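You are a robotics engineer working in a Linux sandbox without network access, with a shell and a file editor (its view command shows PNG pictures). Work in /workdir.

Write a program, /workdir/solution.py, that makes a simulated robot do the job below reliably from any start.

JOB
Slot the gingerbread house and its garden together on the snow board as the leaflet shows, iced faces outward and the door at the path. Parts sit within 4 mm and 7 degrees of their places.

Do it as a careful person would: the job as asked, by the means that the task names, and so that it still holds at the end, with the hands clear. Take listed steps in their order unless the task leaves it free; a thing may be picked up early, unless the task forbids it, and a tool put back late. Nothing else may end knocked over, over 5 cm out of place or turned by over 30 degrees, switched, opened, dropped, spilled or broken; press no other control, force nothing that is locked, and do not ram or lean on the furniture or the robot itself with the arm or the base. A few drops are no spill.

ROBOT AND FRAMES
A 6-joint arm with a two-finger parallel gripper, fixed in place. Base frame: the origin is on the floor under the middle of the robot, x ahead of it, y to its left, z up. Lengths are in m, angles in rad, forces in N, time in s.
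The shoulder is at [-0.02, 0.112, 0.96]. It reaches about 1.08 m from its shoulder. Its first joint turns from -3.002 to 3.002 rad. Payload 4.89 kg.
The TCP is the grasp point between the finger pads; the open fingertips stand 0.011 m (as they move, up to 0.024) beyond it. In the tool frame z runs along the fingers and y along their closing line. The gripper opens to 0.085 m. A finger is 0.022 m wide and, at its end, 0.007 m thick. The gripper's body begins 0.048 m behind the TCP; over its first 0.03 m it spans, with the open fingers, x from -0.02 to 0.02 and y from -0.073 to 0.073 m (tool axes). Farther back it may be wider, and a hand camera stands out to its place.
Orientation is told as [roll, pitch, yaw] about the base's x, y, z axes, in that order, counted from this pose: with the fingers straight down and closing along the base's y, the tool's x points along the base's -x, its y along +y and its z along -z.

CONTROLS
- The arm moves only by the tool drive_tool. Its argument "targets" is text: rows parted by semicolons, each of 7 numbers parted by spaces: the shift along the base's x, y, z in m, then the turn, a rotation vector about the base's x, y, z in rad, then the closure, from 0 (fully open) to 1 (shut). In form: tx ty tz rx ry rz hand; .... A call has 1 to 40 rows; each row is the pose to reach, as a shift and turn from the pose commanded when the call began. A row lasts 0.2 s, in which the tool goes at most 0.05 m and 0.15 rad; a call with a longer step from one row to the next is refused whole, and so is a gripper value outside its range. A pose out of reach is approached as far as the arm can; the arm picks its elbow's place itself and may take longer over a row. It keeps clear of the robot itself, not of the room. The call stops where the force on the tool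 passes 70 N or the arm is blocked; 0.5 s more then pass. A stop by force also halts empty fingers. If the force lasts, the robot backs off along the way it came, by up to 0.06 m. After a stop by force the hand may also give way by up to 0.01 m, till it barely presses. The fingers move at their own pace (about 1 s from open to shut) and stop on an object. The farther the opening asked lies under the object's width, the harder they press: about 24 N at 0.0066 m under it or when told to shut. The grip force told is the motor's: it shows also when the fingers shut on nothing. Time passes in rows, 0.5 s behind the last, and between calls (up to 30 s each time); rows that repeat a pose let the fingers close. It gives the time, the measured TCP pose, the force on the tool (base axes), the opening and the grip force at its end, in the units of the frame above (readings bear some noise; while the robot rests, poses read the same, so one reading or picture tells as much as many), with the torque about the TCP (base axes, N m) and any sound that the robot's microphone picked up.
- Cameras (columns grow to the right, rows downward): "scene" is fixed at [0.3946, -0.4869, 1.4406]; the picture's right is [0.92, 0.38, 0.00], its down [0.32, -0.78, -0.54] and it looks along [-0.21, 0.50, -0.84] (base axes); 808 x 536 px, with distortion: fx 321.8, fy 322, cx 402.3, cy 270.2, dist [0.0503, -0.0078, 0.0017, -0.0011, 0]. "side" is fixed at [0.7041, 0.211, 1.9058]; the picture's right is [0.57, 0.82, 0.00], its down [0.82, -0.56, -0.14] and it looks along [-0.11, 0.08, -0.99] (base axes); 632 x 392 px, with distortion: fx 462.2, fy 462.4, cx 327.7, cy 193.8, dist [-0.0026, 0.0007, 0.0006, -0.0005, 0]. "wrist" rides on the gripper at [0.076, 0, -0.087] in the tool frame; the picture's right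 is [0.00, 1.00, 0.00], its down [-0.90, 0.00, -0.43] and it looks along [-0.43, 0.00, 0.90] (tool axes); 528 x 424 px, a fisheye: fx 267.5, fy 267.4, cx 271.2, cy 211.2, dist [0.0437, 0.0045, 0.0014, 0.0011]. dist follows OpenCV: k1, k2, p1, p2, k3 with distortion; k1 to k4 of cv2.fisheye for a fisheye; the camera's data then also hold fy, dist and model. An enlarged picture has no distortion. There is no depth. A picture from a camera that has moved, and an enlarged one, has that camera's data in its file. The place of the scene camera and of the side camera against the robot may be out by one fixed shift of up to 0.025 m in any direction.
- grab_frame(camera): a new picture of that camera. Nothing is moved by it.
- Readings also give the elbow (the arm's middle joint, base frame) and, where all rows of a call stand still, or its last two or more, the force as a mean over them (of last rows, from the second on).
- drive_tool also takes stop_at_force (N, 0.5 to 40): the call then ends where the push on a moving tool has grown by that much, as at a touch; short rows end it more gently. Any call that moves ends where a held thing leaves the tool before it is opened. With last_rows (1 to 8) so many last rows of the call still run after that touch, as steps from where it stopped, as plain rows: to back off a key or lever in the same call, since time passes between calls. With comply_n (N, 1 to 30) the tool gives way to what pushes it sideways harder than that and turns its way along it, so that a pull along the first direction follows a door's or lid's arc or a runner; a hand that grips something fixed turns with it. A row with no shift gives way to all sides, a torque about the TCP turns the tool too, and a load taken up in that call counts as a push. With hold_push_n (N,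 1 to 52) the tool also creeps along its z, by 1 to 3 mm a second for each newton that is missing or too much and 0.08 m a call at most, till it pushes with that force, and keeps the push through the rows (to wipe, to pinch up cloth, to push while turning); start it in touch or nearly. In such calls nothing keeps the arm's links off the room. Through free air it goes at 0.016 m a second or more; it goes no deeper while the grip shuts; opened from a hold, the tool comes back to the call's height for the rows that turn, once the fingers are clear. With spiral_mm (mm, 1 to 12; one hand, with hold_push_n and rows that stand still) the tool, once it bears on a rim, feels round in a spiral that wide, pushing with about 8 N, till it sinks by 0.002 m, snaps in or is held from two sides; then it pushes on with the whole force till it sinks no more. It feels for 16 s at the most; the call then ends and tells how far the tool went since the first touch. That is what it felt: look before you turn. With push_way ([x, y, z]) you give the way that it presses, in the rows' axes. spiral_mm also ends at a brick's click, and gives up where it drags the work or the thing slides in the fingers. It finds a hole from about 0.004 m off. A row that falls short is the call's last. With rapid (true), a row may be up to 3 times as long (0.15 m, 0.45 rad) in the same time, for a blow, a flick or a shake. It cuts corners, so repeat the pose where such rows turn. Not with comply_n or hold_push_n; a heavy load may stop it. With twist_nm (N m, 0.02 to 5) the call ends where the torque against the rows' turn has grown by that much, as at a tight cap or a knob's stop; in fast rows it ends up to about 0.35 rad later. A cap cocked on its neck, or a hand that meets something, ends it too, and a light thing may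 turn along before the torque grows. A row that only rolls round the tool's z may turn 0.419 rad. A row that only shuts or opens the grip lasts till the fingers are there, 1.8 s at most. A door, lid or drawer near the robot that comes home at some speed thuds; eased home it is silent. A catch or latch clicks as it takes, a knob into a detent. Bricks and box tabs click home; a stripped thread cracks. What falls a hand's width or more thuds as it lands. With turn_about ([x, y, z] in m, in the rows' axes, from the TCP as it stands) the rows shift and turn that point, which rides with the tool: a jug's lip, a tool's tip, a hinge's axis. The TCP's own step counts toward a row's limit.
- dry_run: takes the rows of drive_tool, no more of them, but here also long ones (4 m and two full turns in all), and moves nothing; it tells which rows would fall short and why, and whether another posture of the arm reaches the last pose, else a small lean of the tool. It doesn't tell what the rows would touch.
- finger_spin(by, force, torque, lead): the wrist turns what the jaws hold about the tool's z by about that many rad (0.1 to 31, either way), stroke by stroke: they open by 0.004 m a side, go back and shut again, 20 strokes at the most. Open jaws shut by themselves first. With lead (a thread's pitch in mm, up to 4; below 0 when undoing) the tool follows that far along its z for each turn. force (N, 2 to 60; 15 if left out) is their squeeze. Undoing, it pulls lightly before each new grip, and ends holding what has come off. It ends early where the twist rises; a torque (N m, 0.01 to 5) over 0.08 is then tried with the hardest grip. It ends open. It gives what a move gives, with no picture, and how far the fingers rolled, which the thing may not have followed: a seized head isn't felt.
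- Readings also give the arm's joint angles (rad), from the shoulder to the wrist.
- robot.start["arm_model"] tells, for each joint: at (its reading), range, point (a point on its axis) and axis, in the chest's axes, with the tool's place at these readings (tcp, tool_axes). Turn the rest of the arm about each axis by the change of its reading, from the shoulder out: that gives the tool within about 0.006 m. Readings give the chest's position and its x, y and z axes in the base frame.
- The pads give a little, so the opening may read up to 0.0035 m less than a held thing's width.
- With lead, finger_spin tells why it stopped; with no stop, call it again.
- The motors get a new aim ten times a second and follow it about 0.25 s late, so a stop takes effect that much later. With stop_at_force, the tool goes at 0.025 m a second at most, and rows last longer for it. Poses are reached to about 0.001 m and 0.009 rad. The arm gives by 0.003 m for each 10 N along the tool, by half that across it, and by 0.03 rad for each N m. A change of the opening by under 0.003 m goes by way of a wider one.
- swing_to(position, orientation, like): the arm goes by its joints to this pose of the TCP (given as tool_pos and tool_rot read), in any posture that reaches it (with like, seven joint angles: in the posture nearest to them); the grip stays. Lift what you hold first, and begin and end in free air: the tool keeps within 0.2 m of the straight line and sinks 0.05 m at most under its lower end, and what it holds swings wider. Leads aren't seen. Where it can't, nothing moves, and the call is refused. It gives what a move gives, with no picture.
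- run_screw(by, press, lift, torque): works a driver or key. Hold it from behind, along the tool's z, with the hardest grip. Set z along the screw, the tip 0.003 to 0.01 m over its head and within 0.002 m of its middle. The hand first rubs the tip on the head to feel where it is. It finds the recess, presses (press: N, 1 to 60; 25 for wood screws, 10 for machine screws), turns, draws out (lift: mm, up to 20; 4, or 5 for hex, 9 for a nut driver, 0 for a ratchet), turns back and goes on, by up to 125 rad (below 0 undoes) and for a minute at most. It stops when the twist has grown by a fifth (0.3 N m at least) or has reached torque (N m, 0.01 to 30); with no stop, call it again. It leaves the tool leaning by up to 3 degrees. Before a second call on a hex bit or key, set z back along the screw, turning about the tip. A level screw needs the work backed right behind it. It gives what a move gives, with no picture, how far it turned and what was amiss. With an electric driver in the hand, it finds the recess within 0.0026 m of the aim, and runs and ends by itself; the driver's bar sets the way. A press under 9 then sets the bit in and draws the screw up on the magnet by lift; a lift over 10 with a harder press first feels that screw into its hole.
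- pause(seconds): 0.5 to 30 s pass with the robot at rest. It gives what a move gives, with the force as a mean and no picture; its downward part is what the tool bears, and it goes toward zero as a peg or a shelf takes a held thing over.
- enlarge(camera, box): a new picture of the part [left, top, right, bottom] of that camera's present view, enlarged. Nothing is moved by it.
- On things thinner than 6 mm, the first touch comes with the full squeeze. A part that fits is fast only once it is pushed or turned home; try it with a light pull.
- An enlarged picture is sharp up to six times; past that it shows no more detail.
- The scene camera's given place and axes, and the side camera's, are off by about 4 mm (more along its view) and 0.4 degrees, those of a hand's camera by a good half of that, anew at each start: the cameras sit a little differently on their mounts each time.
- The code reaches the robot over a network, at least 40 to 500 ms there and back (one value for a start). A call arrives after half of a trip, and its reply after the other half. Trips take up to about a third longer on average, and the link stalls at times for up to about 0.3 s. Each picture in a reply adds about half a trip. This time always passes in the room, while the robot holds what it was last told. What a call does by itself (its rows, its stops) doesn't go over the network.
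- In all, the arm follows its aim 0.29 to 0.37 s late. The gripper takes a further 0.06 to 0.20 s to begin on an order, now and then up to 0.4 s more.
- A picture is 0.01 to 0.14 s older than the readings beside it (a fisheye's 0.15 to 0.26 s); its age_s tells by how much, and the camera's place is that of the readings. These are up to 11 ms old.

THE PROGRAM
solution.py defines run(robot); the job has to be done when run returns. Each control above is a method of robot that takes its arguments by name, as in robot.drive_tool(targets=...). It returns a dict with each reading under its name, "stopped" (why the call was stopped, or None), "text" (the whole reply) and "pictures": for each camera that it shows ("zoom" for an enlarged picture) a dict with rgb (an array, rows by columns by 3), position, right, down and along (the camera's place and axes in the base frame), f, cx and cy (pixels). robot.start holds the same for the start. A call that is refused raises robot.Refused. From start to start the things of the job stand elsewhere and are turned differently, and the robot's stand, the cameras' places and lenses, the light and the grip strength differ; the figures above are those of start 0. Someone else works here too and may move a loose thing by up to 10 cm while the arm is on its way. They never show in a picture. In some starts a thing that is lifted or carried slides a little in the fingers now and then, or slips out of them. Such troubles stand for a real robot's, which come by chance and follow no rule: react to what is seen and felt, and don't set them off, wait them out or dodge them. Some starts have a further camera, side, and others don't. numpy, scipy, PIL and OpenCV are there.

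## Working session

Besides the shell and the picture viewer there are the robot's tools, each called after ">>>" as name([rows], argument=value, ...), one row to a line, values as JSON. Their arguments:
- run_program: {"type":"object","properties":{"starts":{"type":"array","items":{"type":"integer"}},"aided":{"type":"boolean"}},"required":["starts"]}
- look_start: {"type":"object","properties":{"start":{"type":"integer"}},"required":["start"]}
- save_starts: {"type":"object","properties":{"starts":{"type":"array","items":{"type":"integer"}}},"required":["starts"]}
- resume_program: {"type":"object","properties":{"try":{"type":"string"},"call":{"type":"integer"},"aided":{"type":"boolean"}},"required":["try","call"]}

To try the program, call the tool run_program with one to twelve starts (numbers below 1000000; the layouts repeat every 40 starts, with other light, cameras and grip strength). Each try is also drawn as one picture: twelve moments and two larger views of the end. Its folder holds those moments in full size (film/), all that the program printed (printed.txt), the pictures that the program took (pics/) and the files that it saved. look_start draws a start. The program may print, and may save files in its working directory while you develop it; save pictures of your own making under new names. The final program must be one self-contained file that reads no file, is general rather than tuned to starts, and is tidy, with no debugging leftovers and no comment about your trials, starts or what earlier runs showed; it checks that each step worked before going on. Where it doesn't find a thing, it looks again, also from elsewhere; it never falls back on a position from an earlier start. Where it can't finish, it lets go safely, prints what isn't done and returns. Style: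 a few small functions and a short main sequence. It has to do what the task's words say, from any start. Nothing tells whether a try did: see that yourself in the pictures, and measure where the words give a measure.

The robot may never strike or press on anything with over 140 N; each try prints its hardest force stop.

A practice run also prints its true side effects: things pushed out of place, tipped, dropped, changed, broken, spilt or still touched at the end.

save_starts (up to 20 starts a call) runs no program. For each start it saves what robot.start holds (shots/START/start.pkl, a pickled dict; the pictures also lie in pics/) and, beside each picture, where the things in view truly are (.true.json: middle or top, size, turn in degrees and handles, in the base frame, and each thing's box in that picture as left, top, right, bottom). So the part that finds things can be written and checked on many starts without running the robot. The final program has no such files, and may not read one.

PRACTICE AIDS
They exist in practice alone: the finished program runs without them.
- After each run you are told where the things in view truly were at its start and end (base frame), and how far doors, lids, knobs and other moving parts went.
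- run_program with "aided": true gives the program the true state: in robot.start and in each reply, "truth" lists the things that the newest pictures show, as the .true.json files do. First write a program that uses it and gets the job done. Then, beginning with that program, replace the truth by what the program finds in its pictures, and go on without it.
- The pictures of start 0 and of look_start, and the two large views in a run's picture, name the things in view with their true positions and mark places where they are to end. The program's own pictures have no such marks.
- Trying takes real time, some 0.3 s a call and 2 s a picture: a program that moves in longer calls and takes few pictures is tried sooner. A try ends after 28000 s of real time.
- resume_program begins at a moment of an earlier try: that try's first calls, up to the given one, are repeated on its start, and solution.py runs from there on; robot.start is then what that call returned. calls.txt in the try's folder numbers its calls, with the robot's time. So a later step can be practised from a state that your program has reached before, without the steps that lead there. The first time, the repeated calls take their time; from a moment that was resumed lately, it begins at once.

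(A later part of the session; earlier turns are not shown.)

```bash
cd /workdir && cat src/c_arm.py src/d_plan.py
```

```text
# ---------------------------------------------------------------- the arm

UPPER_ARM, FOREARM, SIDE_STEP, WRIST_LINK, HAND_LENGTH = 425, 392, 134, 100, 242
NEAREST, ROLL_LIMIT = 250, 171
CAMERA = frame((75.7, 0, -87.25), Y, (-0.4304, 0, 0.9027))
FINGERTIP, PADS = 24, shift(z=13)
Posture = namedtuple('Posture', 'span roll slack beads')


def fingertip(opening):
    """How far the fingers' ends stand beyond the TCP."""
    return FINGERTIP - 13 * (max(opening - 10, 0) / 75) ** 2


@cache
def gripper_beads(opening):
    """Balls (x, y, z, radius) that make up fingers, linkage, body and camera in the tool frame."""
    inner, tip = opening / 2, fingertip(opening)
    side = np.vstack([
        grid((-7, 0, 7), [inner + 4], tip - np.arange(4, 38, 6.5), [4]),
        grid((-3, 3), [inner + 8], tip - np.arange(14, 38, 7), [6]),
        grid((-7, 7), [inner + 12], [tip - 46], [12]), grid((-6, 6), [inner + 22], [tip - 54], [13]),
        grid((-6, 6), [0.7 * inner + 30], [tip - 68], [15]), grid((-5, 5), [0.3 * inner + 46], [-68], [16]),
        grid((-5, 5), (12, 32), [-68], [17])])
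    body = np.vstack([grid([0], [0], np.arange(-100, -190, -25), [39]), grid([-43], (-12, 12), (-95, -108), [17]),
                      grid((52, 80), (-10, 10), [-99], [18])])
    return np.vstack([side, side * (1, -1, 1, 1), body])


FINGER_SWEEP = np.vstack([gripper_beads(opening) for opening in (19, 52, 85)])


def carried(matrix, beads):
    return np.column_stack([apply(matrix, beads[:, :3]), beads[:, 3]])


class Arm:
    """The robot's calls in terms of poses, and the geometry of its joints."""

    def __init__(self, robot):
        self.robot = robot
        self.shoulder = 1000 * np.add(robot.start['chest position'], robot.start['arm_model']['point'][0])
        self.read(robot.start)
        self.aim, self.opening = self.pose, self.width

    def read(self, reply):
        turn = Rotation.from_euler('xyz', reply['tool_rot']).as_rotvec()
        self.pose = pose(1000 * np.array(reply['tool_pos']), turn) @ spin(Y, 180)
        self.force, self.width = np.array(reply['ft_force']), 1000 * reply['grip_width']
        self.squeeze = reply['gripper_force']

    def posture(self, tool):
        """How far the arm is stretched, the last joint's angle, the room to their limits, and the wrist's links."""
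        along = tool[:3, 2]
        wrist = spot(tool) - HAND_LENGTH * along
        x, y, _ = wrist - self.shoulder
        swing = np.arctan2(y, x) - np.arcsin(min(SIDE_STEP / np.hypot(x, y), 1))
        side = np.array([-np.sin(swing), np.cos(swing), 0])
        ahead = unit(np.cross(along, side))
        knuckle = wrist - WRIST_LINK * ahead
        span = norm(knuckle - SIDE_STEP * side - self.shoulder)
        roll = heading((-ahead @ tool[:3, 0], np.cross(tool[:3, 0], ahead) @ along))
        slack = min(UPPER_ARM + FOREARM - span, span - NEAREST, 2 * (ROLL_LIMIT - abs(roll)))
        links = [wrist, knuckle, knuckle - 65 * side, knuckle - SIDE_STEP * side]
        return Posture(span, roll, slack, np.column_stack([links, np.full(4, 58)]))

    def beads(self, tool):
        """Balls that make up the whole arm at that pose."""
        wrist = self.posture(tool).beads
        side, reach = unit(wrist[1, :3] - wrist[3, :3]), wrist[3, :3] - self.shoulder
        ahead = (UPPER_ARM ** 2 - FOREARM ** 2 + reach @ reach) / (2 * norm(reach))
        rise = np.sqrt(max(UPPER_ARM ** 2 - ahead ** 2, 0))
        elbow = self.shoulder + ahead * unit(reach) + rise * unit(np.cross(reach, side))
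        links = np.vstack([np.linspace(self.shoulder, elbow, 9) + SIDE_STEP * side, np.linspace(elbow, wrist[3, :3], 9)])
        return np.vstack([carried(tool, gripper_beads(self.width)), wrist, np.column_stack([links, np.full(18, 58)])])

    def glide(self, a, b, step=45, turn_step=7):
        """Poses on a straight way from a to b that keeps the last joint within its range."""
        rolls = self.posture(a).roll, self.posture(b).roll
        count = int(max(1, np.ceil(apart(a, b)[0] / step), np.ceil(apart(a, b)[1] / turn_step)))
        while True:
            poses = []
            for share in np.arange(1, count + 1) / count:
                blend = a + share * (b - a)
                level = frame(spot(blend), (0.6, 0.8, 0), blend[:3, 2])
                poses.append(level @ spin(Z, np.interp(share, (0, 1), rolls) - self.posture(level).roll))
            if max(apart(p, q)[1] for p, q in zip([a] + poses, poses)) <= turn_step + 0.1:
                return poses
            count += 1 + count // 10

    def drive(self, poses, **options):
        """Goes through the poses, one row each; tells whether it got through without a stop."""
        while poses:
            turns = [turn_of(target @ inv(self.aim)) for target in poses[:40]]
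            count = next((i for i, turn in enumerate(turns) if norm(turn) > 2), len(turns))
            closure = np.clip(1 - self.opening / 85, 0, 1)
            rows = [' '.join('%.5f' % value for value in (*(spot(target) - spot(self.aim)) / 1000, *turn, closure))
                    for target, turn in zip(poses[:count], turns)]
            reply = self.robot.drive_tool(targets='; '.join(rows), **options)
            self.read(reply)
            self.aim, poses = poses[count - 1], poses[count:]
            if reply['stopped'] or np.greater(apart(self.pose, self.aim), (15, 5)).any():
                self.aim = self.pose
                return False
        return True

    def move(self, *targets, step=45, **options):
        poses = [self.aim]
        for target in targets:
            poses += self.glide(poses[-1], target, step) + [target] * 2
        return self.drive(poses[1:-1], **options)

    def settle(self, target, point=(0, 0, 0), within=0.6):
        """Nudges the tool till the point, given in the tool frame, is where the target pose has it."""
        for _ in range(4):
            miss = apply(target, point) - apply(self.pose, point)
            twist = turn_of(target @ inv(self.pose))
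            twist[abs(twist) < 0.006] = 0
            if norm(miss) < within and not twist.any():
                break
            pivot = pose(apply(target, point))
            self.aim = pivot @ pose(-0.8 * miss, -0.7 * twist) @ inv(pivot) @ target
            self.move(target)

    def open_to(self, opening):
        self.opening = opening
        self.drive([self.aim] * 2)


# ---------------------------------------------------------------- planning

Grip = namedtuple('Grip', 'tool width opening cost')
HOVER, ROOM = 45, 18
PLATE_HOLDS = {'wall': [(0, 69), (25, 69)], 'window gable': [(0, 98), (17, 86)], 'door gable': [(0, 98), (17, 86)],
               'fence': [(0, 41)]}
FIR_BRANCHES = {'forked fir': 58, 'pointed fir': 47}


class Seat(namedtuple('Seat', 'base local rim clear slack')):
    """A place for a thing on its base: it comes in from the height clear, and is guided from the height rim on."""

    @property
    def pose(self):
        return self.base.pose @ self.local

    @property
    def up(self):
        return self.pose[:3, 2] if 0.5 < self.local[2, 2] < 0.9 else Z

    @property
    def lift(self):
        return self.up * (self.clear + 14)


def plate_grips(kind):
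    """Grips on the upper edge, upright or leaning in the plane of the plate."""
    for (x, y), side, lean, flip in product(PLATE_HOLDS[kind], (1, -1), range(-60, 61, 15), (0, 180)):
        if x or (side > 0 and abs(lean) < 50):
            tool = shift(side * x, y) @ spin(Z, lean) @ spin(X, 90) @ spin(Z, flip) @ shift(z=12 - FINGERTIP)
            yield Grip(tool, 7, 19, abs(lean) / 10 + x / 10)


def round_grips(centre, width, floor, leans):
    """Grips from all sides on something round whose centre is that high over its floor, in upright axes."""
    for lean, way, yaw, aside in product(leans, (1, -1), range(0, 360, 15), (0, 5, -5)):
        sine, cosine = np.sin(deg(lean)), np.cos(deg(lean))
        depth = min((floor - 5.5 + 4 * cosine - (7 - aside) * sine) / cosine, 9) if lean else floor - 1.5
        if depth > 4 and (lean or way > 0):
            tool = spin(Z, yaw) @ spin(Y, 180 + way * lean) @ shift(way * aside, 0, depth - FINGERTIP)
            yield Grip(pose(centre) @ tool, width, width + 10, (lean / 20) ** 2 + abs(aside) / 10 + (9 - depth) / 3)


def grips(thing):
    """The ways to take hold of the thing, as poses of the tool in the thing's frame."""
    if thing.kind == 'roof':
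        return list(round_grips((0, 0, 15.5), 18, 8.5, (0, 12, 22, 30, 38, 45)))
    if thing.kind == 'stick':
        return [Grip(spin(Y, way) @ spin(X, 90) @ spin(Y, lean) @ shift(z=3 - FINGERTIP), 12, 22, abs(lean))
                for way in (90, -90) for lean in (0, -8, 8)]
    if thing.kind in FIR_BRANCHES:
        return [Grip(shift(0, FIR_BRANCHES[thing.kind]) @ STAND @ spin(Z, way) @ spin(Y, lean)
                     @ shift(z=9 - abs(lean) / 8 - fingertip(38)), 38, 48, abs(lean) / 3)
                for way in (90, -90) for lean in (0, 10, -10, 20, -20)]
    if thing.kind == 'lollipop':
        upright = inv(thing.pose) @ pose(spot(thing.pose)) @ spin(Z, heading(thing.pose[:3, 2]))
        return [grip._replace(tool=upright @ grip.tool) for grip in round_grips((0, 0, 0), 18, 9, (0, 15, 28, 38, 46))]
    return list(plate_grips(thing.kind))


class Planner:
    """Chooses grips and ways that are within reach and clear of the known things."""

    def __init__(self, arm, table):
        self.arm, self.table, self.things = arm, table, []

    def gap(self, tools, hand, spare=None, enough=ROOM):
        """The smallest gap that the wrist and the hand (balls in the tool frame) keep over these poses."""
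        postures = [self.arm.posture(tool) for tool in tools]
        beads = np.vstack([carried(tool, hand) for tool in tools] + [posture.beads for posture in postures])
        headroom = np.min(beads[:, 2] - beads[:, 3]) - self.table
        if min(posture.slack for posture in postures) < 1 or headroom < 0:
            return -np.inf
        enough = min(enough, headroom + 3)
        for thing in self.things:
            if thing is not spare and enough > -5:
                enough = thing.gap(beads, enough)
        return enough

    def raised(self, tool, height=0):
        """The pose at that height at least, moved toward or from the shoulder as far as reach demands."""
        tool = shift(z=max(height - tool[2, 3], 0)) @ tool
        inward = unit((self.arm.shoulder - spot(tool)) * (1, 1, 0))
        for _ in range(40):
            span = self.arm.posture(tool).span
            excess = span - np.clip(span, NEAREST + 8, UPPER_ARM + FOREARM - 4)
            if not excess:
                break
            tool = pose(inward * (excess + 4 * np.sign(excess))) @ tool
        return tool

    def way(self, a, b, hand, spare):
        """Waypoints from a to b, no higher than needed, or None."""
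        ends = [self.gap([end], hand, spare) - 1.5 for end in (a, b)]
        for height in np.arange(min(a[2, 3], b[2, 3]), max(a[2, 3], b[2, 3], self.table + 330) + 31, 30):
            stops = [a, self.raised(a, height), self.raised(b, height), b]
            legs = [self.arm.glide(p, q, 12) for p, q in zip(stops, stops[1:])]
            if all(self.gap(leg, hand, spare) >= gap for leg, gap in zip(legs, (ends[0], ROOM, ends[1]))):
                return [q for p, q in zip(stops, stops[1:-1]) if max(apart(p, q)) > 0.01 < max(apart(q, b))] + [b]
        return None

    def grip_gap(self, thing, where, grip, lift):
        """Room for coming to the thing at that place with open fingers, and for lifting it from there."""
        tool, hand = where @ grip.tool, gripper_beads(grip.opening)
        gap = self.gap([tool], hand, thing, 5)
        if gap > 0:
            gap = min(self.gap([tool @ shift(z=-back) for back in (8, 20, HOVER)], hand, thing, gap),
                      self.gap([pose(lift * share) @ tool for share in (0.5, 1)], gripper_beads(grip.width), thing, gap),
                      Thing(thing.kind, where).gap(carried(tool, hand), 5) + 2.5,
                      self.arm.posture(pose(lift) @ tool).slack / 7, self.arm.posture(tool).slack / 7)
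        return gap

    def transfer(self, thing, seats, choices):
        """The best pair of a grip and a seat that can be done, or None."""
        picks = [(grip, self.grip_gap(thing, thing.pose, grip, thing.lift)) for grip in choices]
        options, best = [], (np.inf, None)
        for (grip, gap), seat in product([pick for pick in picks if pick[1] > 0.5], seats):
            tools = self.arm.aim, thing.pose @ grip.tool, seat.pose @ grip.tool
            if tools[2][2, 2] < -0.45:
                effort = sum(3 - np.sum(p[:3, :3] * q[:3, :3]) for p, q in zip(tools, tools[1:])) / 8
                options.append((grip.cost + max(4 - gap, 0) + effort - 4 * tools[2][2, 2] ** 2,
                                grip, seat))
        for cost, grip, seat in sorted(options, key=lambda option: option[0])[:600]:
            gap = self.grip_gap(thing, seat.pose, grip, seat.lift) if cost < best[0] else 0
            if gap > 0.5 and cost + max(4 - gap, 0) < best[0]:
                best = cost + max(4 - gap, 0), (grip, seat)
        return best[1]
```

```bash
cd /workdir && cat src/g_job.py
```

```text
# ---------------------------------------------------------------- the job

HOME = shift(*HOUSE)
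GROOVE, SLOT, TAB, HOLE, LAID = (11, 11, (1.2, 0.7)), (32, 66, (1.5, 1.5)), (11.5, 11.5, (1.5, 1.2)), \
    (11, 11, (1.3, 1.3)), (0, 4, (1, 1))
STEPS = (
    [('wall', HOME @ spin(Z, side) @ shift(0, -42, -SUNK) @ STAND, GROOVE) for side in (-90, 90)]
    + [(kind, HOME @ spin(Z, side) @ shift(0, -47.2) @ STAND, SLOT)
       for kind, side in (('window gable', 180), ('door gable', 0))]
    + [('roof', HOME @ spin(Z, side) @ shift(z=112) @ spin(Y, 45) @ shift(48.4), TAB) for side in (180, 0)]
    + [('stick', HOME @ shift(z=118.8) @ STAND, LAID),
       ('forked fir', shift(*FIR_GROOVE, -SUNK) @ STAND, GROOVE),
       ('pointed fir', shift(*FIR_GROOVE) @ spin(Z, 90) @ STAND, SLOT)]
    + [('lollipop', shift(*at, 46 - SUNK), HOLE) for at in HOLES]
    + [('fence', shift(*at, -SUNK) @ STAND, GROOVE) for at in FENCE_GROOVES])
TURNABLE = {'stick': [spin(Y, 180)], 'forked fir': [spin(Y, 180)], 'pointed fir': [spin(Y, 180)],
            'lollipop': [spin(Z, angle) for angle in range(15, 360, 15)]}
INTO_CORNER = shift(0.7, 0.7) @ spin(unit((-1, 1, 0)), 2)  # resting there, a lollipop stays nearly upright
LOOSE_KINDS = {'roof': 2, 'stick': 1, 'lollipop': 2}
TRIES = [(0, 0), (0, 0), (0, 1), (0, -1), (1, 0), (-1, 0), (0, 0), (1, 1), (-1, -1), (-1, 1), (1, -1), (0, 2), (0, -2)]
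SLIPS = grid(range(-12, 13, 2), [0], range(-10, 15, 2), [0], range(-27, 28, 3), [0])
ROLLS = grid(range(-6, 7, 2), [0], range(-6, 9, 2), range(-15, 16, 5), range(-45, 46, 3), [0])
JOLTS = grid(range(-8, 9, 2), range(-8, 9, 2), (-3, 0, 3), (-6, 0, 6), [0], range(-15, 16, 3))
SHOVES = grid(range(-108, 109, 6), range(-108, 109, 6), [0], [0], [0], range(-15, 16, 5))


class Dropped(Exception):
    """The held thing has left the fingers."""


class Job:
    def __init__(self, robot):
        self.arm = Arm(robot)
        self.wrist, self.scene = Eye(self.arm, 'wrist'), Eye(self.arm, 'scene')
        self.planner = Planner(self.arm, 740)
        self.things = self.planner.things
        self.board = self.top = self.held = self.hold = self.grip = None
        self.done, self.scene_works = {}, False

    # ------------------------------------------------------------ moving

    def hand(self):
        """Balls that make up the hand and what it holds, in the tool frame."""
        load = [carried(self.hold, self.held.beads())] if self.held else []
        return np.vstack([gripper_beads(self.arm.width), *load])

    def travel(self, target, opening=None):
        """Takes the tool, with what it holds, to the target by a free way; the fingers go in the narrower opening."""
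        if opening and opening < self.arm.opening:
            self.arm.open_to(opening)
        way = self.planner.way(self.arm.aim, target, self.hand(), self.held)
        if way is None:
            raise Trouble('there is no free way')
        arrived = self.arm.move(*way)
        self.check_grip()
        if not arrived:
            raise Trouble('the arm was stopped on its way')
        if opening and opening > self.arm.opening:
            self.arm.open_to(opening)

    def viewpoint(self, point, distance, yaw, lean):
        """A pose from which the hand camera looks at the point, turned and leaning about as asked."""
        for turn in (0, 15, -15, 30, -30):
            tool = spin(Z, yaw + turn) @ spin(Y, 180 + lean)
            camera = tool @ CAMERA
            tool = self.planner.raised(pose(point - distance * camera[:3, 2] - spot(camera)) @ tool)
            if abs(self.arm.posture(tool).roll) < ROLL_LIMIT - 8:
                break
        return tool

    def go_to_see(self, point, distance, yaw=0, lean=0):
        self.travel(self.viewpoint(point, distance, yaw, lean), 85)

    def on_board(self, x, y, z=-THICK):
        return apply(self.board.pose, (x, y, z))

    def others(self, thing):
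        return [other for other in self.things if other is not thing]

    # ------------------------------------------------------------ finding the things

    def find_board(self):
        for y in (250, 0, 500, -250):
            centre = np.array([700, y, self.planner.table])
            self.go_to_see(centre, 480, lean=5)
            self.wrist.adapt(self.wrist.look(), centre + grid(range(-200, 200, 10), range(-400, 400, 10), [0]))
            view = self.wrist.look()
            board = search('board', [view], [], centre, 450, range(-135, -44, 4))
            if board and fit([board], [view], [], (10, 10, 10, 0, 0, 4), reaches=(10, 5, 3)) > 0.5:
                self.board = board
                self.things.append(board)
                return view
        raise Trouble('the snow board was not found')

    def calibrate(self, views, reaches):
        """Finds the board's place and the hand camera's error from views of the board from several sides."""
        met = fit([self.board], views, [], (10, 10, 10, 0, 0, 4), reaches=reaches, mount_loose=(4,) * 3 + (0.4,) * 3)
        if met < 0.6:
            raise Trouble('the views of the snow board do not agree')
        self.planner.table = self.on_board(0, 0)[2]

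    def calibrate_scene(self, views):
        """Finds the error of the fixed camera from where it shows board and racks; tells whether that worked."""
        seen = search('board', views, [], self.on_board(0, 0), 260, [heading(self.board.pose[:3, 0])])
        if seen is None:
            return False
        self.scene.mount = inv(views[0].told) @ pose(spot(self.board.pose) - spot(seen.pose)) @ views[0].told
        fixed = [thing for thing in self.things if thing.kind in ('board', 'rack') or thing.base]
        return [fit(group, views, self.things, (0,) * 6, reaches=reaches, mount_loose=(15,) * 3 + (0.4,) * 3)
                for group, reaches in (([self.board], (8, 5, 3)), (fixed, (3, 1.5, 1, 0.7)))][-1] > 0.4

    def survey(self):
        wide, close, fixed, racks = [self.find_board()], [], [], []
        yaw = heading(self.board.pose[:3, 0])
        for turn, lean, distance in ((0, 0, 270), (120, -25, 270), (180, 0, 270), (90, 25, 300)):
            self.go_to_see(self.on_board(0, 0, 0), distance, yaw + turn, lean)
            close.append(self.wrist.look(self.on_board(0, 0, 0), 150))
        self.go_to_see(self.on_board(0, 130), 350, yaw + 90, 10)
        wide.append(self.wrist.look())
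        self.calibrate(close, (8, 5, 3, 1.5, 1))
        self.scene.adapt(self.scene.whole, self.on_board(0, 0) + grid(range(-120, 300, 6), range(-400, 400, 6), [0]))
        for side in (1, -1):
            self.go_to_see(self.on_board(side * 420, 40), 400, yaw + 90, 10)
            wide.append(self.wrist.look())
            fixed += [self.scene.look(self.on_board(x, 0), 170) for x in (0, -side * 230)]
            rack = search('rack', wide, self.things, self.on_board(side * 260, 0), 220, yaw + np.arange(-32, 33, 4))
            if rack is None:
                raise Trouble('a rack was not found')
            self.go_to_see(spot(rack.pose), 300, yaw + 90)
            wide.append(self.wrist.look())
            racks.append((rack, self.wrist.look(apply(rack.pose, (0, 20, 20)), 130)))
        self.calibrate(close + wide, (2, 1, 0.7))
        self.take_stock(racks)
        self.top = table_top(wide, self.on_board(0, 0))
        leaflet = search('leaflet', wide, self.things, self.on_board(0, 260), 330, yaw + np.arange(-24, 25, 3))
        self.things += [leaflet] if leaflet else []
        self.find_loose(wide, self.on_board(0, 0), 660)
        self.scene_works = bool(self.calibrate_scene(fixed))

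    def take_stock(self, racks):
        """Adds the racks with their plates, and tells the gables apart and the fir halves."""
        firs, gables = [], []
        for rack, view in racks:
            rack.pose[2, 3] = self.board.pose[2, 3]
            plates = stock(rack, view, self.things)
            if plates is None:
                raise Trouble('the plates in a rack were not recognised')
            self.things += [rack, *plates]
            firs.append((fork_in(plates[1], view, self.things), plates[1]))
            gables.append((-window_in(plates[3], view, self.things), plates[3]))
        for kind, pair in (('forked fir', firs), ('door gable', gables)):
            thing = max(pair, key=lambda entry: entry[0])[1]
            thing.kind, thing.solids = kind, SHAPES[kind]

    def find_loose(self, views, centre, half):
        """Adds those of the roofs, the stick and the lollipops that are still missing and show in the views."""
        for kind, count in LOOSE_KINDS.items():
            for _ in range(count - sum(thing.kind == kind for thing in self.things)):
                thing = search(kind, views, self.things, centre, half, within=self.top)
                if thing and examine(thing, views, self.things) > 0.15:
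                    self.things.append(thing)
                    if kind == 'stick' and not any(other.kind == 'rest' for other in self.things):
                        under = spot(thing.pose) * (1, 1, 0) + Z * self.planner.table
                        self.things.append(Thing('rest', frame(under, thing.pose[:3, 2], Z)))

    def look_for(self, kind, near):
        """Looks round the place, then over the whole table, till all things of that kind are known."""
        stations = [(near, 300, 0), (near, 300, 70), (near, 300, -70)]
        stations += [(self.on_board(x, 60), 380, turn) for turn in (0, 60) for x in (420, 210, 0, -210, -420)]
        for centre, distance, turn in stations:
            if sum(thing.kind == kind for thing in self.things) == LOOSE_KINDS[kind]:
                return
            try:
                self.go_to_see(centre, distance, heading(centre) + turn, 10)
            except Trouble:
                continue
            self.find_loose([self.wrist.look()], centre * (1, 1, 0) + Z * self.planner.table, 300)

    def track(self, base, view):
        """Keeps up with the board or a rack, and with what stands in it."""
        group = [thing for thing in self.things if base in (thing, thing.base)]
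        before = base.pose
        fit([base], [view], self.things, (0.5, 0.5, 0, 0, 0, 0.2))
        for thing in group:
            thing.pose = thing.pose if thing is base else base.pose @ inv(before) @ thing.pose

    def inspect(self, thing, goal):
        """Tells whether the thing sits at the goal; in doubt it is looked at from up to three sides."""
        options = [self.viewpoint(thing.middle(), 230, yaw, lean) for yaw in range(0, 360, 45) for lean in (0, -20)]
        options = [tool for tool in options if self.planner.gap([tool], FINGER_SWEEP) >= ROOM]
        sights = np.array([unit(spot(tool @ CAMERA) - thing.middle()) for tool in options])
        values = (0.3 + abs(sights @ goal[:3, 2])) * [
            len(in_sight(thing, spot(tool @ CAMERA), self.things, carried(tool, gripper_beads(85)))[0])
            * (1 - apart(tool, self.arm.aim)[1] / 500) for tool in options]
        foot, loose = (goal @ shift(z=-40), (0.3, 0.3, 0.3, 4, 4, 0.01)) if thing.kind == 'lollipop' else \
            (goal, (1, 1, 1, 2, 1, 1))
        views = []
        for _ in range(3):
            best, thing.pose = np.argmax(values), goal
            values *= 1 - sights @ sights[best]
            self.travel(options[best], 85)
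            views.append(self.wrist.look(thing.middle(), thing.radius() + 40))
            if follow([thing], views, self.things, foot, loose, JOLTS) > 0.5 and self.sits(thing, goal, 3.3):
                return True
        return False

    # ------------------------------------------------------------ choosing

    def seats(self, step):
        kind, goal, joint = step
        return [Seat(self.board, goal @ turn, *joint) for turn in [np.eye(4)] + TURNABLE.get(kind, [])]

    def direct(self, thing, step):
        """A grip that serves from where the thing is to its seat in the step, with that seat; or None."""
        choices = grips(thing)
        if thing.kind == 'lollipop':
            choices = [grip._replace(cost=grip.cost + 3 * abs(grip.tool[2, 1]))
                       for grip in choices if grip.tool[2, 0] < 0.1 - 0.5 * (thing.pose[2, 2] < 0.9)]
        return self.planner.transfer(thing, self.seats(step), choices)

    def detour(self, thing, step):
        """A grip and a free place on the table from where the thing can go on to its seat; or None."""
        height, resting = (9, spin(Y, 81)) if thing.kind == 'lollipop' else (0, np.eye(4))
        spots = sorted(grid(range(-480, 481, 40), range(-168, 200, 40)), key=lambda at: norm(at - (0, -168)))
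        spots = [at for at in spots if self.top.distance(self.on_board(*at)[None])[0] < -35]
        useful = []
        for at, yaw in product(spots, (-90, 90, 0, 180, -45, -135)):
            seat = Seat(self.board, shift(*at, height - THICK) @ spin(Z, yaw) @ resting, *LAID)
            beads = carried(seat.pose, thing.beads())
            if len(useful) > 30 or min(other.gap(beads, 10) for other in self.others(thing)) < 10:
                continue
            useful.append(seat)
            plan = self.planner.transfer(thing, [seat], grips(thing))
            where, thing.pose = thing.pose, seat.pose
            onward = plan and self.direct(thing, step)
            thing.pose = where
            if onward:
                return plan
        return None

    def showing_pose(self, seat):
        """A pose near the seat in which the cameras see well how the held thing has moved between the pads."""
        hover, loose = pose(seat.lift) @ seat.pose, 5 * self.play()
        spots = [spot(hover) + 70 * Z] + [self.on_board(*at, 60) for at in ((0, -50), (90, 0), (-90, 0), (0, -170))]
        poses = [hover] + [pose(at) @ spin(Z, turn) @ pose(turn=turn_of(hover))
                           for turn in (0, 45, -45, 90, -90) for at in spots]
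        options = []
        for where in poses:
            tool, thing = where @ inv(self.hold), Thing(self.held.kind, where)
            if where is hover or self.planner.gap([tool], self.hand(), self.held) >= ROOM:
                eyes = [spot(tool @ CAMERA)] + [spot(self.scene.whole.camera())] * self.scene_works
                contours = [in_sight(thing, eye, self.others(self.held), self.arm.beads(tool)) for eye in eyes]
                options.append((doubt(thing, contours, tool @ PADS, loose), tool))
        enough = max(1.3 * min(error for error, _ in options), 0.5)
        return next(tool for error, tool in options if error <= enough)

    def play(self):
        """How far the held thing is likely to be off in the fingers, along and about the tool's axes."""
        wobble = {'lollipop': 1.5, 'roof': 0.5, 'forked fir': 0.5, 'pointed fir': 0.5}.get(self.held.kind, 0.1)
        return np.array([0.6, 0.15, 0.6, wobble, max(wobble, 0.5), wobble])

    # ------------------------------------------------------------ handling

    def check_place(self, thing):
        """Refines the thing's pose from where the hand is now; tells whether the thing is still there."""
        view = self.wrist.look(apply(self.arm.pose, (15, 0, HOVER + 25)), 50 if thing.kind == 'lollipop' else 90)
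        if thing.base is None:
            return examine(thing, [view], self.things) > 0.4
        self.track(thing.base, view)
        return fit([thing], [view], self.things, (0.5, 0.1, 0.5, 0.3, 0.1, 0.3)) > 0.3

    def close_on(self, thing, grip):
        """Shuts the fingers, gently on the brittle firs; tells whether they hold the thing."""
        self.arm.open_to(grip.width - (3.5 if thing.kind in FIR_BRANCHES else 5))
        return self.holds(grip)

    def holds(self, grip):
        return self.arm.squeeze > 0.7 and -2.5 < self.arm.width - grip.width < 2.5

    def check_grip(self):
        if self.held and not self.holds(self.grip):
            raise Dropped

    def pick(self, thing, grip):
        """Takes the thing and lifts it clear; tells whether that worked."""
        expected = thing.pose @ grip.tool
        self.travel(expected @ shift(z=-HOVER), grip.opening)
        if not self.check_place(thing):
            self.lost(thing)
            return False
        tool = thing.pose @ grip.tool
        if thing.kind == 'lollipop':
            tool = pose(spot(thing.pose) - apply(expected, spot(inv(grip.tool)))) @ expected
        if apart(tool, expected)[0] > 5 or apart(thing.pose @ grip.tool, expected)[1] > 8:
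            return False
        self.arm.move(tool @ shift(z=-FINGERTIP), step=15)
        self.arm.settle(tool @ shift(z=-FINGERTIP), within=1)
        if self.arm.move(tool, step=5, stop_at_force=8):
            self.arm.settle(tool, within=0.9)
            if self.close_on(thing, grip):
                miss = inv(self.arm.pose) @ tool
                self.hold = pose(spot(miss) * (1, 0, 1), turn_of(miss) * Y) @ inv(tool) @ thing.pose
                self.held, self.grip, thing.base = thing, grip, None
                self.arm.move(pose(thing.lift) @ tool, step=6)
                self.check_grip()
                return True
        self.arm.open_to(grip.opening)
        self.arm.move(tool @ shift(z=-HOVER), step=10)
        return False

    def lost(self, thing):
        if thing.kind not in LOOSE_KINDS:
            raise Trouble('the %s is not where it was' % thing.kind)
        self.things.remove(thing)
        self.look_for(thing.kind, thing.middle())

    def check_hold(self, base=None):
        """Measures how the thing sits in the fingers now, and where the base under it is."""
        thing = self.held
        thing.pose = self.arm.pose @ self.hold
        views = [self.wrist.look(apply(self.arm.pose, (20, 0, 50)), 60 if thing.kind == 'lollipop' else 80)]
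        views += [self.scene.look(thing.middle(), 100)] if self.scene_works else []
        tool = views[0].tool
        thing.pose = tool @ self.hold
        if base:
            self.track(base, views[0])
        met = follow([thing], views, self.things, tool @ PADS, self.play(), ROLLS if thing.kind == 'lollipop' else SLIPS)
        self.hold = inv(tool) @ thing.pose
        return met

    def lower(self, goal, up, heights, force):
        """Lowers the held thing through these heights over its goal; tells whether it met nothing."""
        before = self.arm.force
        rows = [pose(up * height) @ goal @ inv(self.hold) for height in [*heights, heights[-1], heights[-1]]]
        through = self.arm.drive(rows, stop_at_force=2 * force)
        self.check_grip()
        return through and (self.arm.force - before) @ up < force

    def insert(self, seat, offset):
        """One try to feel the held thing into its seat; tells whether it sits there."""
        thing, up, along = self.held, seat.up, seat.pose[:3, 0]
        force = 1.5 if 'fir' in thing.kind else 2.5
        goal = pose(offset[0] * seat.slack[0] * along + offset[1] * seat.slack[1] * np.cross(up, along)) @ seat.pose
        above = pose(up * (seat.clear + 3)) @ goal @ inv(self.hold)
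        entered = self.arm.move(above, step=5, stop_at_force=6)
        if entered:
            self.arm.settle(above, apply(self.hold, (0, 0, -46 * (thing.kind == 'lollipop'))), 0.4)
            heights = [*np.arange(seat.clear + 2, seat.clear - 3, -1), *np.arange(seat.clear - 3, seat.rim + 3, -4),
                       *np.arange(min(seat.rim + 3, seat.clear - 3), max(seat.rim - 4, 0), -1)]
            entered = not seat.rim or self.lower(goal, up, heights, force)
        if entered:
            if thing.kind == 'lollipop' and seat.rim:
                tip = seat.base.pose @ pose(apply(seat.local, (0, 0, -46)))
                goal = tip @ INTO_CORNER @ inv(tip) @ goal
            self.lower(goal, up, [*np.arange(seat.rim - 4, 3, -3), 3, 2, 1, 0.2], 2 * force)
            self.check_hold()
            if self.sits(thing, seat.pose, 2.8):
                return True
        self.arm.move(pose(seat.lift) @ goal @ inv(self.hold), step=8)
        self.check_grip()
        return False

    def sits(self, thing, goal, within):
        """Whether the thing is that near the goal, and that many degrees and a half more."""
        angle = apart(thing.pose, goal)[1]
        if thing.kind in ('lollipop', 'stick'):
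            angle = np.degrees(np.arccos(min(abs(thing.pose[:3, 2] @ goal[:3, 2]), 1)))
        centre = (0, 0, -18.5) if thing.kind == 'lollipop' else apply(inv(thing.pose), thing.middle())
        return norm(apply(thing.pose, centre) - apply(goal, centre)) < within and angle < 1.6 * within

    def let_go(self, seat):
        thing, self.held = self.held, None
        thing.pose, thing.lift = seat.pose, seat.lift
        thing.base = seat.base if seat.rim or thing.kind == 'stick' else None
        self.arm.open_to(self.grip.opening)
        self.arm.move(self.arm.aim @ shift(z=-HOVER), step=12)

    def put(self, seat):
        """Takes the held thing to the seat, feels it in and lets go; tells whether that worked."""
        for offset in TRIES:
            shown = self.showing_pose(seat)
            self.travel(shown)
            self.check_hold(seat.base)
            hover = pose(seat.lift) @ seat.pose @ inv(self.hold)
            if self.planner.grip_gap(self.held, seat.pose, self.grip._replace(tool=inv(self.hold)), seat.lift) < -1:
                return False
            if apart(shown, hover)[0] > 15 or apart(shown, hover)[1] > 15:
                self.travel(hover)
                self.check_hold(seat.base)
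            if self.insert(seat, offset):
                self.let_go(seat)
                return True
        return False

    def recover(self):
        thing, self.held = self.held, None
        thing.pose = self.arm.pose @ self.hold
        self.arm.move(shift(z=60) @ self.arm.aim, step=10)
        for yaw in (0, 90, -90):
            self.go_to_see(thing.middle() * (1, 1, 0) + Z * 756, 300, yaw, 0)
            self.wrist.look()
        raise Trouble('the %s was dropped' % thing.kind)

    def candidates(self, kind):
        """The unplaced things of that kind, from left to right."""
        if kind in LOOSE_KINDS:
            self.look_for(kind, self.on_board(0, 0))
        found = [thing for thing in self.things if thing.kind == kind and thing not in self.done.values()]
        if not found:
            raise Trouble('no %s was found' % kind)
        return sorted(found, key=lambda thing: apply(inv(self.board.pose), thing.middle())[0])

    def do(self, number):
        step = STEPS[number]
        for _ in range(8):
            thing = self.candidates(step[0])[0]
            final = self.direct(thing, step)
            plan = final or self.detour(thing, step)
            if plan is None:
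                raise Trouble('the %s cannot be taken where it is' % thing.kind)
            try:
                if not self.pick(thing, plan[0]):
                    continue
                if not self.put(plan[1]):
                    raise Trouble('the %s does not go into its place' % thing.kind)
            except Dropped:
                self.recover()
            if final and self.inspect(thing, plan[1].pose):
                self.done[number] = thing
                return
        raise Trouble('the %s could not be put in its place' % step[0])


def run(robot):
    job = Job(robot)
    try:
        job.survey()
        for number in range(len(STEPS)):
            job.do(number)
    except Trouble as trouble:
        print('Stopped:', trouble)
```

```bash
cd /workdir && cat src/e_vision.py src/f_find.py
```

```text
# ---------------------------------------------------------------- seeing

TABLE_TINT = np.exp([-0.2, 0, 0.13])
VIEW_ERROR, POINT_WEIGHT = {'wrist': 0.1, 'scene': 0.5}, 0.1
Edges = namedtuple('Edges', 'points pixels normals found scale view')


def ramp(values, start, end):
    return np.clip((values - start) / (end - start), 0, 1)


def sample(image, pixels):
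    flat = np.float32(pixels).reshape(-1, 2)
    padded = np.pad(flat, ((0, 256 - len(flat) % 256), (0, 0))).reshape(-1, 256, 2)
    values = cv2.remap(image, padded, None, cv2.INTER_LINEAR, borderMode=cv2.BORDER_REPLICATE)
    return values.reshape(-1, *image.shape[2:])[:len(flat)].reshape(*pixels.shape[:-1], *image.shape[2:])


class Eye:
    """A camera, with its error of place and its colour cast."""

    def __init__(self, arm, name):
        self.arm, self.name, self.mount, self.balance = arm, name, np.eye(4), np.ones(3)
        self.whole = View(self, arm.robot.start['pictures'][name])

    def look(self, point=None, radius=None):
        """A new view: the whole picture, or enlarged round the point."""
        if point is None:
            return View(self, self.arm.robot.grab_frame(camera=self.name)['pictures'][self.name])
        camera = (self.arm.pose @ CAMERA if self.name == 'wrist' else self.whole.told) @ self.mount
        size = np.array(self.whole.rgb.shape[1::-1])
        half = np.clip(self.whole.picture['f'] * np.arctan2(radius, norm(point - spot(camera))), 45, 190)
        centre = np.clip(self.whole.project(point, camera), half, size - half)
        window = [int(value) for value in (*(centre - half), *(centre + half))]
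        return View(self, self.arm.robot.enlarge(camera=self.name, box=window)['pictures']['zoom'])

    def adapt(self, view, points):
        """Takes the colour cast from the blue of the table among these points."""
        colours = sample(view.rgb, view.project(points))[view.colour_at('table', points) > 0.3]
        if len(colours) > 20:
            self.balance = self.balance * TABLE_TINT / np.median(colours / colours[:, 1:2], 0)


class View:
    """One picture, with what each pixel's colour says about the stuff that it shows."""

    def __init__(self, eye, picture):
        self.eye, self.picture, self.tones = eye, picture, {}
        self.told = frame(1000 * np.array(picture['position']), picture['right'], picture['along'])
        self.tool = self.told @ inv(CAMERA) if eye.name == 'wrist' else eye.arm.pose
        self.rgb = cv2.GaussianBlur(np.float32(picture['rgb'] * eye.balance), (0, 0), 0.5)
        self.free = self.arm_mask(eye.arm.beads(self.tool))

    def camera(self):
        return self.told @ self.eye.mount

    def project(self, points, camera=None):
        local, lens = apply(inv(self.camera() if camera is None else camera), points), self.picture
        radial, centre = norm(local[..., :2], axis=-1) + 1e-9, np.array([lens['cx'], lens['cy']])
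        spread = radial / np.maximum(local[..., 2], 1e-3)
        if lens.get('model') == 'fisheye':
            angle, centre = np.arctan2(radial, local[..., 2]), centre - 0.5
            spread = angle * np.polyval([*lens['dist'][::-1], 1], angle ** 2)
        elif lens.get('model'):
            spread = spread * np.polyval([*lens['dist'][1::-1], 1], np.minimum(spread, 2) ** 2)
        return local[..., :2] * (spread / radial)[..., None] * (lens['f'], lens.get('fy', lens['f'])) + centre

    def tone(self, colour):
        """For each pixel, from 0 to 1, how well it goes with that colour."""
        if colour not in self.tones:
            red, green, blue = np.moveaxis(self.rgb + 3, 2, 0)
            warmth, cold, bright = np.log(red / green), np.log(blue / green), np.percentile(red, 97)
            neutral = ramp(warmth, -0.15, -0.07) * ramp(warmth, 0.2, 0.12) * ramp(cold, -0.24, -0.14)
            self.tones[colour] = np.float32({
                'snow': lambda: np.minimum(red, blue) / bright,
                'table': lambda: ramp(warmth, -0.07, -0.14) * ramp(cold, 0.02, 0.07) * ramp(blue / bright, 0.25, 0.35),
                'wood': lambda: ramp(warmth - cold, 0.15, 0.4),
                'biscuit': lambda: ramp(warmth, 0.27, 0.42) + ramp(warmth, -0.1, -0.25) * ramp(cold, -0.1, -0.25),
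                'icing': lambda: 1 - self.tone('biscuit'),
                'red': lambda: ramp(warmth + cold, 0.12, 0.6),
                'yellow': lambda: ramp(warmth + cold, -0.35, -0.6),
                'white': lambda: neutral * ramp(red / bright, 0.3, 0.7),
                'paper': lambda: ramp(warmth, -0.13, -0.03),
                'striped': lambda: np.maximum(self.tone('red'), self.tone('white')),
            }[colour]())
        return self.tones[colour]

    def arm_mask(self, beads):
        """1 for the pixels that show the room, 0 for those of the robot and the rim of the picture."""
        mask = np.float32(cv2.erode(np.uint8(self.rgb.sum(2) > 6), np.ones((9, 9)), borderValue=0))
        in_front = apply(inv(self.camera()), beads[:, :3])[:, 2] > beads[:, 3]
        for *centre, radius in beads[in_front & ((beads[:, 3] < 17.5) | (self.eye.name != 'wrist'))]:
            rim = self.project(Ball(None, centre, radius + 0.7).contour(spot(self.camera()), radius / 2)[0])
            cv2.fillConvexPoly(mask, np.int32(np.clip(rim, -9000, 9000)), 0)
        return mask

    def shows(self, points, things=()):
        """Which points are in the picture and hidden neither by the hand nor by these things."""
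        shown = sample(self.free, self.project(points)) > 0.9
        for thing in things:
            shown[shown] = ~thing.hides(points[shown], spot(self.camera()))
        return shown

    def colour_at(self, colour, points, things=()):
        """The tone at the points; NaN where they aren't in sight."""
        flat = points.reshape(-1, 3)
        tone = np.where(self.shows(flat, things), sample(self.tone(colour), self.project(flat)), np.nan)
        return tone.reshape(points.shape[:-1])

    def laid_out(self, colour, points, things):
        """The tone on a level grid of points; NaN where the hand or one of the things is in the way."""
        eye, origin, grain = spot(self.camera()), points[0, 0], points[0, 1, 0] - points[0, 0, 0]
        covered = np.zeros(points.shape[:2], np.uint8)
        for corners in (apply(thing.pose, solid.corners) for thing in things for solid in thing.solids):
            if corners[:, 2].max() > origin[2] - 3:
                stretch = (eye[2] - origin[2]) / np.clip(eye[2] - corners[:, 2:], 20, eye[2] - origin[2])
                shadow = np.int32(np.round((eye + (corners - eye) * stretch - origin)[:, :2] / grain))
                cv2.fillConvexPoly(covered, cv2.convexHull(shadow), 1)
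        return np.where(covered, np.nan, self.colour_at(colour, points))

    def outline(self, group, things):
        """The contours of the group, as far as they are in the picture."""
        for thing in group:
            for colour, points, outward in thing.outline(spot(self.camera()), [*group, *things]):
                shown = self.shows(points + 0.5 * outward)
                if shown.any():
                    yield colour, points[shown], outward[shown]

    def edges(self, colour, points, outward, reach):
        """Looks across the contour, as far as reach, for where the colour ends."""
        pixels = self.project(points)
        normals = self.project(points + outward) - pixels
        scale, normals = norm(normals, axis=1), unit(normals)
        span = int(2 * max(reach * np.median(scale), 1.5))
        steps = np.arange(-span - 10, span + 11) / 2
        lines = pixels[:, None] + steps[:, None] * normals[:, None]
        fall = -6 * gaussian_filter1d(sample(self.tone(colour), lines), 2.2, axis=1, order=1)
        best = 10 + np.argmax((fall * np.exp(-(steps / (0.7 * span)) ** 2))[:, 10:-10], 1)
        rows, around = np.arange(len(points))[:, None], best[:, None] + np.arange(-7, 8)
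        colours = sample(self.rgb, lines)
        change = unit(colours[rows, around[:, -2:]].mean(1) - colours[rows, around[:, :2]].mean(1))
        slope = np.sum(gaussian_filter1d(colours, 1.3, axis=1, order=1)[rows, around] * change[:, None], 2)
        peak = np.maximum(slope - 0.55 * slope[:, 3:-3].max(1, keepdims=True), 0) + 1e-9
        offset = np.sum(peak * steps[around], 1) / peak.sum(1)
        found = fall[rows[:, 0], best] > (0.1 if colour == 'snow' else 0.25)
        return Edges(points, pixels + offset[:, None] * normals, normals, found, np.maximum(scale, 1.5), self)


def shared_errors(edges, views):
    """Likely errors that many edge points have in common: a swollen contour, and a view that is off as a whole."""
    swollen = block_diag(*[np.full((e.found.sum(), 1), 0.3) for e in edges])
    off = [np.vstack([e.normals[e.found] * (e.view is view) * VIEW_ERROR[view.eye.name] for e in edges])
           for view in views]
    return np.hstack([swollen, *off])


def solve(misses, shared, scale, loose, start):
    """Robust least squares for small changes, each as likely as its entry in loose says; gives what is left too."""
    values, steps, extra = start.copy(), np.diag(loose)[loose > 0], np.zeros(shared.shape[1])
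    left = misses(values)
    slopes = np.column_stack([(misses(values + 1e-3 * step) - left) / 1e-3 for step in steps] + [shared])
    for _ in range(8):
        weighted = slopes.T * POINT_WEIGHT / (scale ** 2 + left ** 2)
        change = np.linalg.solve(weighted @ slopes + np.eye(len(weighted)),
                                 weighted @ left + np.append(values[loose > 0] / loose[loose > 0], extra))
        values, extra = values - change[:len(steps)] @ steps, extra - change[len(steps):]
        left = misses(values) + shared @ extra
    return values, left


def fit(group, views, things, loose, about=None, reaches=(3, 1.5, 1, 0.7), mount_loose=(0,) * 6):
    """Moves the group as one till its contours meet the edges in the views.

    loose gives the likely error along and about (in degrees) the axes of the frame 'about'.
    Returns the share of the contour that is then met.
    """
    about = group[0].pose if about is None else about
    eye, loose = views[0].eye, np.array([*loose, *mount_loose], float)
    homes, mount, total = [thing.pose for thing in group], eye.mount, np.zeros(12)

    def placed(values):
        return about @ pose(values[:3], deg(values[3:6])) @ inv(about), mount @ pose(values[6:9], deg(values[9:]))

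    def misses(values):
        motion, lens = placed(values)
        motion, lens = motion @ inv(placed(total)[0]), inv(eye.mount) @ lens
        return np.concatenate([
            (np.sum((e.view.project(apply(motion, e.points), e.view.camera() @ lens) - e.pixels) * e.normals, 1)
             / e.scale)[e.found] for e in edges])

    for reach in reaches:
        edges = [view.edges(*contour, reach) for view in views for contour in view.outline(group, things)]
        if sum(e.found.sum() for e in edges) < 12:
            return 0
        total, left = solve(misses, shared_errors(edges, views), 0.3 * reach, loose, total)
        motion, eye.mount = placed(total)
        for thing, home in zip(group, homes):
            thing.pose = motion @ home
    return np.sum(abs(left) < 0.4) / (10 + sum(len(e.found) for e in edges))


def realign(group, views, things, about, changes, blur):
    """Moves the group by that one of the changes (shifts and turns in degrees) that best brings out its contours."""
    turns = Rotation.from_rotvec(deg(changes[:, 3:])).as_matrix()
    scores = -1e-3 * norm(changes, axis=1)
    for view in views:
        for colour, points, outward in view.outline(group, things):
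            points, outward = points[::2], outward[::2]
            scale = np.median(norm(view.project(points + outward) - view.project(points), axis=1))
            tone = cv2.GaussianBlur(view.tone(colour), (0, 0), blur * scale)
            sides = apply(inv(about), np.stack([points - 0.9 * blur * outward, points + 1.8 * blur * outward]))
            for part in np.array_split(np.arange(len(changes)), len(changes) // 1000 + 1):
                moved = np.einsum('mij,snj->smni', turns[part], sides) + changes[part, None, :3]
                pixels = view.project(apply(about, moved))
                inside, outside = sample(tone, pixels)
                scores[part] += np.sum((inside - outside) * sample(view.free, pixels).min(0), 1)
    best = changes[np.argmax(scores)]
    for thing in group:
        thing.pose = about @ pose(best[:3], deg(best[3:])) @ inv(about) @ thing.pose


def follow(group, views, things, about, loose, changes, blur=1.2):
    """Fits the group where it is believed to be, or where a search among the changes finds a clearly better match."""
    believed = [thing.pose for thing in group]
    met = fit(group, views, things, loose, about)
    if met < 0.9:
        rivals = [Thing(thing.kind, where) for thing, where in zip(group, believed)]
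        others = [thing for thing in things if thing not in group]
        realign(rivals, views, others, about, changes, blur)
        better = fit(rivals, views, others, np.multiply(loose, 4 * blur), about, (2.5 * blur, 3, 1.5, 1, 0.7))
        if better > met + 0.05:
            met = better
            for thing, rival in zip(group, rivals):
                thing.pose = rival.pose
    return met


def in_sight(thing, eye, things, beads):
    """Points and outward directions of the thing's contour that the eye would see past the balls."""
    _, points, outward = zip(*thing.outline(eye, things))
    points, outward = np.vstack(points), np.vstack(outward)
    centres, radii = beads[:, :3] - eye, beads[:, 3]
    depth = unit(points - eye) @ centres.T
    hidden = ((norm(centres, axis=1) ** 2 - depth ** 2 < radii ** 2) & (depth > 2.2 * radii)
              & (depth < norm(points - eye, axis=1)[:, None])).any(1)
    return points[~hidden], outward[~hidden]


def doubt(thing, contours, about, loose):
    """The largest error to expect of a point of the thing, once it is fitted to these contours."""
    def levers(points, ways):
        return np.hstack([ways, deg(np.cross(points, ways))])

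    seen = np.vstack([levers(apply(inv(about), points), outward @ about[:3, :3]) for points, outward in contours])
    covariance = inv(np.diag(1 / np.square(loose)) + 0.5 * seen.T @ seen)
    body = apply(inv(about) @ thing.pose, thing.beads()[:, :3])
    moved = np.vstack([levers(body, np.tile(axis, (len(body), 1))) for axis in (X, Y, Z)])
    return np.sqrt(np.max(np.sum(moved @ covariance * moved, 1)))

# ---------------------------------------------------------------- finding

Footprint = namedtuple('Footprint', 'colour rings height base least')
FOOTPRINTS = {
    'board': Footprint('snow', np.split(SHAPES['board'][0].start, 8), THICK, np.eye(4), 0.2),
    'rack': Footprint('wood', [box(0, 0, 150, 190)], THICK, np.eye(4), 0.5),
    'leaflet': Footprint('paper', [box(0, 0, 420, 194)], 0, spin(Z, 90) @ STAND, 0.1),
    'roof': Footprint('wood', [box(0, 0, 96, 128)], 7, shift(z=-7), 0.35),
    'stick': Footprint('red', [box(0, 0, 12, 110)], 14, STAND, 0.17),
    'lollipop': Footprint('red', [circle(9)], 9, np.eye(4), 0.35),
}
LYING = (6, 6, 0.3, 0.1, 0.1, 4)


def mean_seen(values, axis=None, unseen=0.0):
    """The mean of what isn't NaN, drawn toward the value for the unseen where little was seen."""
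    return (np.nansum(values, axis) + 0.01 * unseen) / (np.sum(~np.isnan(values), axis) + 0.01)


def stencil(rings, yaw, grain):
    """A footprint as weights: what lies just inside its outline counts for it, what lies outside against."""
    margin = np.clip(np.ptp(rings[0], axis=0).min() / 8, 5, 12)
    half = int((norm(rings[0], axis=1).max() + margin) / grain) + 1
    inside = np.zeros((2 * half + 1,) * 2, np.uint8)
    cv2.fillPoly(inside, [np.int32(16 * (np.dot(ring, spin(Z, -yaw)[:2, :2]) / grain + half)) for ring in rings],
                 1, shift=4)
    depth, gap = (cv2.distanceTransform(mask, cv2.DIST_L2, 3) * grain for mask in (inside, 1 - inside))
    inner, outer = inside * np.where(depth < 2 * margin, 1, 0.3), (gap > 0) & (gap < margin + grain)
    return np.float32(inner / inner.sum() - outer / outer.sum())


def mosaic(colour, views, things, centre, half, grain):
    """A level grid of points round the centre, and the tone there by all views, the nearer counting more."""
    steps = np.arange(-half, half + 1, grain)
    points = centre + np.dstack(np.meshgrid(steps, steps, [0]))
    tones = np.array([view.laid_out(colour, points, things) for view in views])
    weights = np.array([(400 / norm(points - spot(view.camera()), axis=2)) ** 4 for view in views]) * ~np.isnan(tones)
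    return points, np.float32((np.nansum(tones * weights, 0) + 0.25e-3) / (weights.sum(0) + 1e-3))


def table_top(views, centre):
    """The outline of the blue table."""
    points, tone = mosaic('table', views, [], centre, 800, 5)
    blue = cv2.morphologyEx(np.uint8(tone > 0.6), cv2.MORPH_OPEN, np.ones((3, 3)))
    outline = max(cv2.findContours(blue, cv2.RETR_EXTERNAL, cv2.CHAIN_APPROX_SIMPLE)[0], key=cv2.contourArea)
    columns, rows = cv2.approxPolyDP(cv2.convexHull(outline), 1.5, True)[:, 0].T
    return Prism('table', points[rows, columns, :2], (centre[2] - 1000, centre[2] + 1000))


def search(kind, views, things, centre, half, yaws=range(0, 180, 4), within=None):
    """The best match for a footprint on the table round the centre, in what the things don't hide, or None."""
    colour, rings, height, base, least = FOOTPRINTS[kind]
    grain = 2 if kind == 'lollipop' else 3
    points, tone = mosaic(colour, views, things, centre + height * Z, half, grain)
    if within:
        outline = np.int32((within.start - points[0, 0, :2]) / grain)
        tone *= cv2.fillConvexPoly(np.zeros_like(tone), outline, 1)
    best = least, None
    for yaw in yaws if kind != 'lollipop' else [0]:
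        _, score, _, (column, row) = cv2.minMaxLoc(cv2.filter2D(tone, -1, stencil(rings, yaw, grain)))
        if score > best[0]:
            best = score, Thing(kind, pose(points[row, column]) @ spin(Z, yaw) @ base)
    return best[1]


def turn_roof(roof, views, things):
    """Turns the roof's frame so that its scallops hang toward +x."""
    options = [roof.pose, roof.pose @ spin(Z, 180)]
    roof.pose = max(options, key=lambda option: mean_seen(
        [view.colour_at('icing', apply(option, SCALLOPS.points), things) for view in views]))


def aim_lollipop(lollipop, views, things):
    """Turns the lollipop about its ball till the stick lies on the white line in the views."""
    options = [pose(spot(lollipop.pose)) @ spin(Z, yaw) @ spin(Y, tilt)
               for yaw, tilt in product(range(0, 360, 3), (81, 70, 58, 92, 104))]
    line = grid([0], [0, -4.5, 4.5], np.arange(-12, -45, -3))
    points = np.array([apply(option, line) for option in options]).reshape(len(options), 3, -1, 3)
    tone = mean_seen([view.colour_at('white', points, things) for view in views], 0, 0.1)
    scores = (tone[:, 0] - tone[:, 1:].mean(1)).mean(1) + 0.05 * (np.arange(len(options)) % 5 == 0)
    lollipop.pose = options[np.argmax(scores)]


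def examine(thing, views, things):
    """Works out exactly how a roughly found thing lies; returns the share of its contour that is met."""
    others = [other for other in things if other is not thing]
    level = pose(spot(thing.pose))
    if thing.kind == 'lollipop':
        ball = Thing('ball', thing.pose)
        fit([ball], views, others, (6, 6, 3, 0, 0, 0), level, (6, 3))
        thing.pose = ball.pose
        aim_lollipop(thing, views, others)
        return fit([thing], views, others, (2, 2, 2, 6, 6, 0.01), reaches=(3, 1.5, 1))
    if thing.kind == 'stick':
        return fit([thing], views, others, (6, 6, 3, 0.1, 0.1, 4), level, (6, 3, 1.5, 1))
    panel = Thing('panel', thing.pose)
    fit([panel], views, others, LYING, level, (6, 3, 1.5))
    thing.pose = panel.pose
    turn_roof(thing, views, others)
    return fit([thing], views, others, LYING, level, (1.5, 1))


def stock(rack, view, things):
    """The rack's plates, all fitted to a view from the front; fir and gable are told apart later."""
    plates = [Thing(kind, rack.pose @ shift(0, RACK_ROWS[kind.split()[-1]], -SUNK) @ STAND, rack)
              for kind in ('fence', 'pointed fir', 'wall', 'window gable')]
    met = fit([rack, *plates], [view], things, LYING, reaches=(10, 6, 3, 1.5, 1))
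    return plates if met > 0.3 else None


def window_in(gable, view, things):
    panes = apply(gable.pose, grid(range(-12, 13, 3), range(22, 46, 3), [4]))
    return mean_seen(view.colour_at('yellow', panes, things))


def fork_in(fir, view, things):
    """How much better the forked outline meets the picture than the pointed one."""
    others = [other for other in things if other is not fir]
    forked, pointed = (fit([Thing(kind, fir.pose)], [view], others, (0.5,) * 6, reaches=(1.5, 1))
                       for kind in ('forked fir', 'pointed fir'))
    return forked - pointed
```

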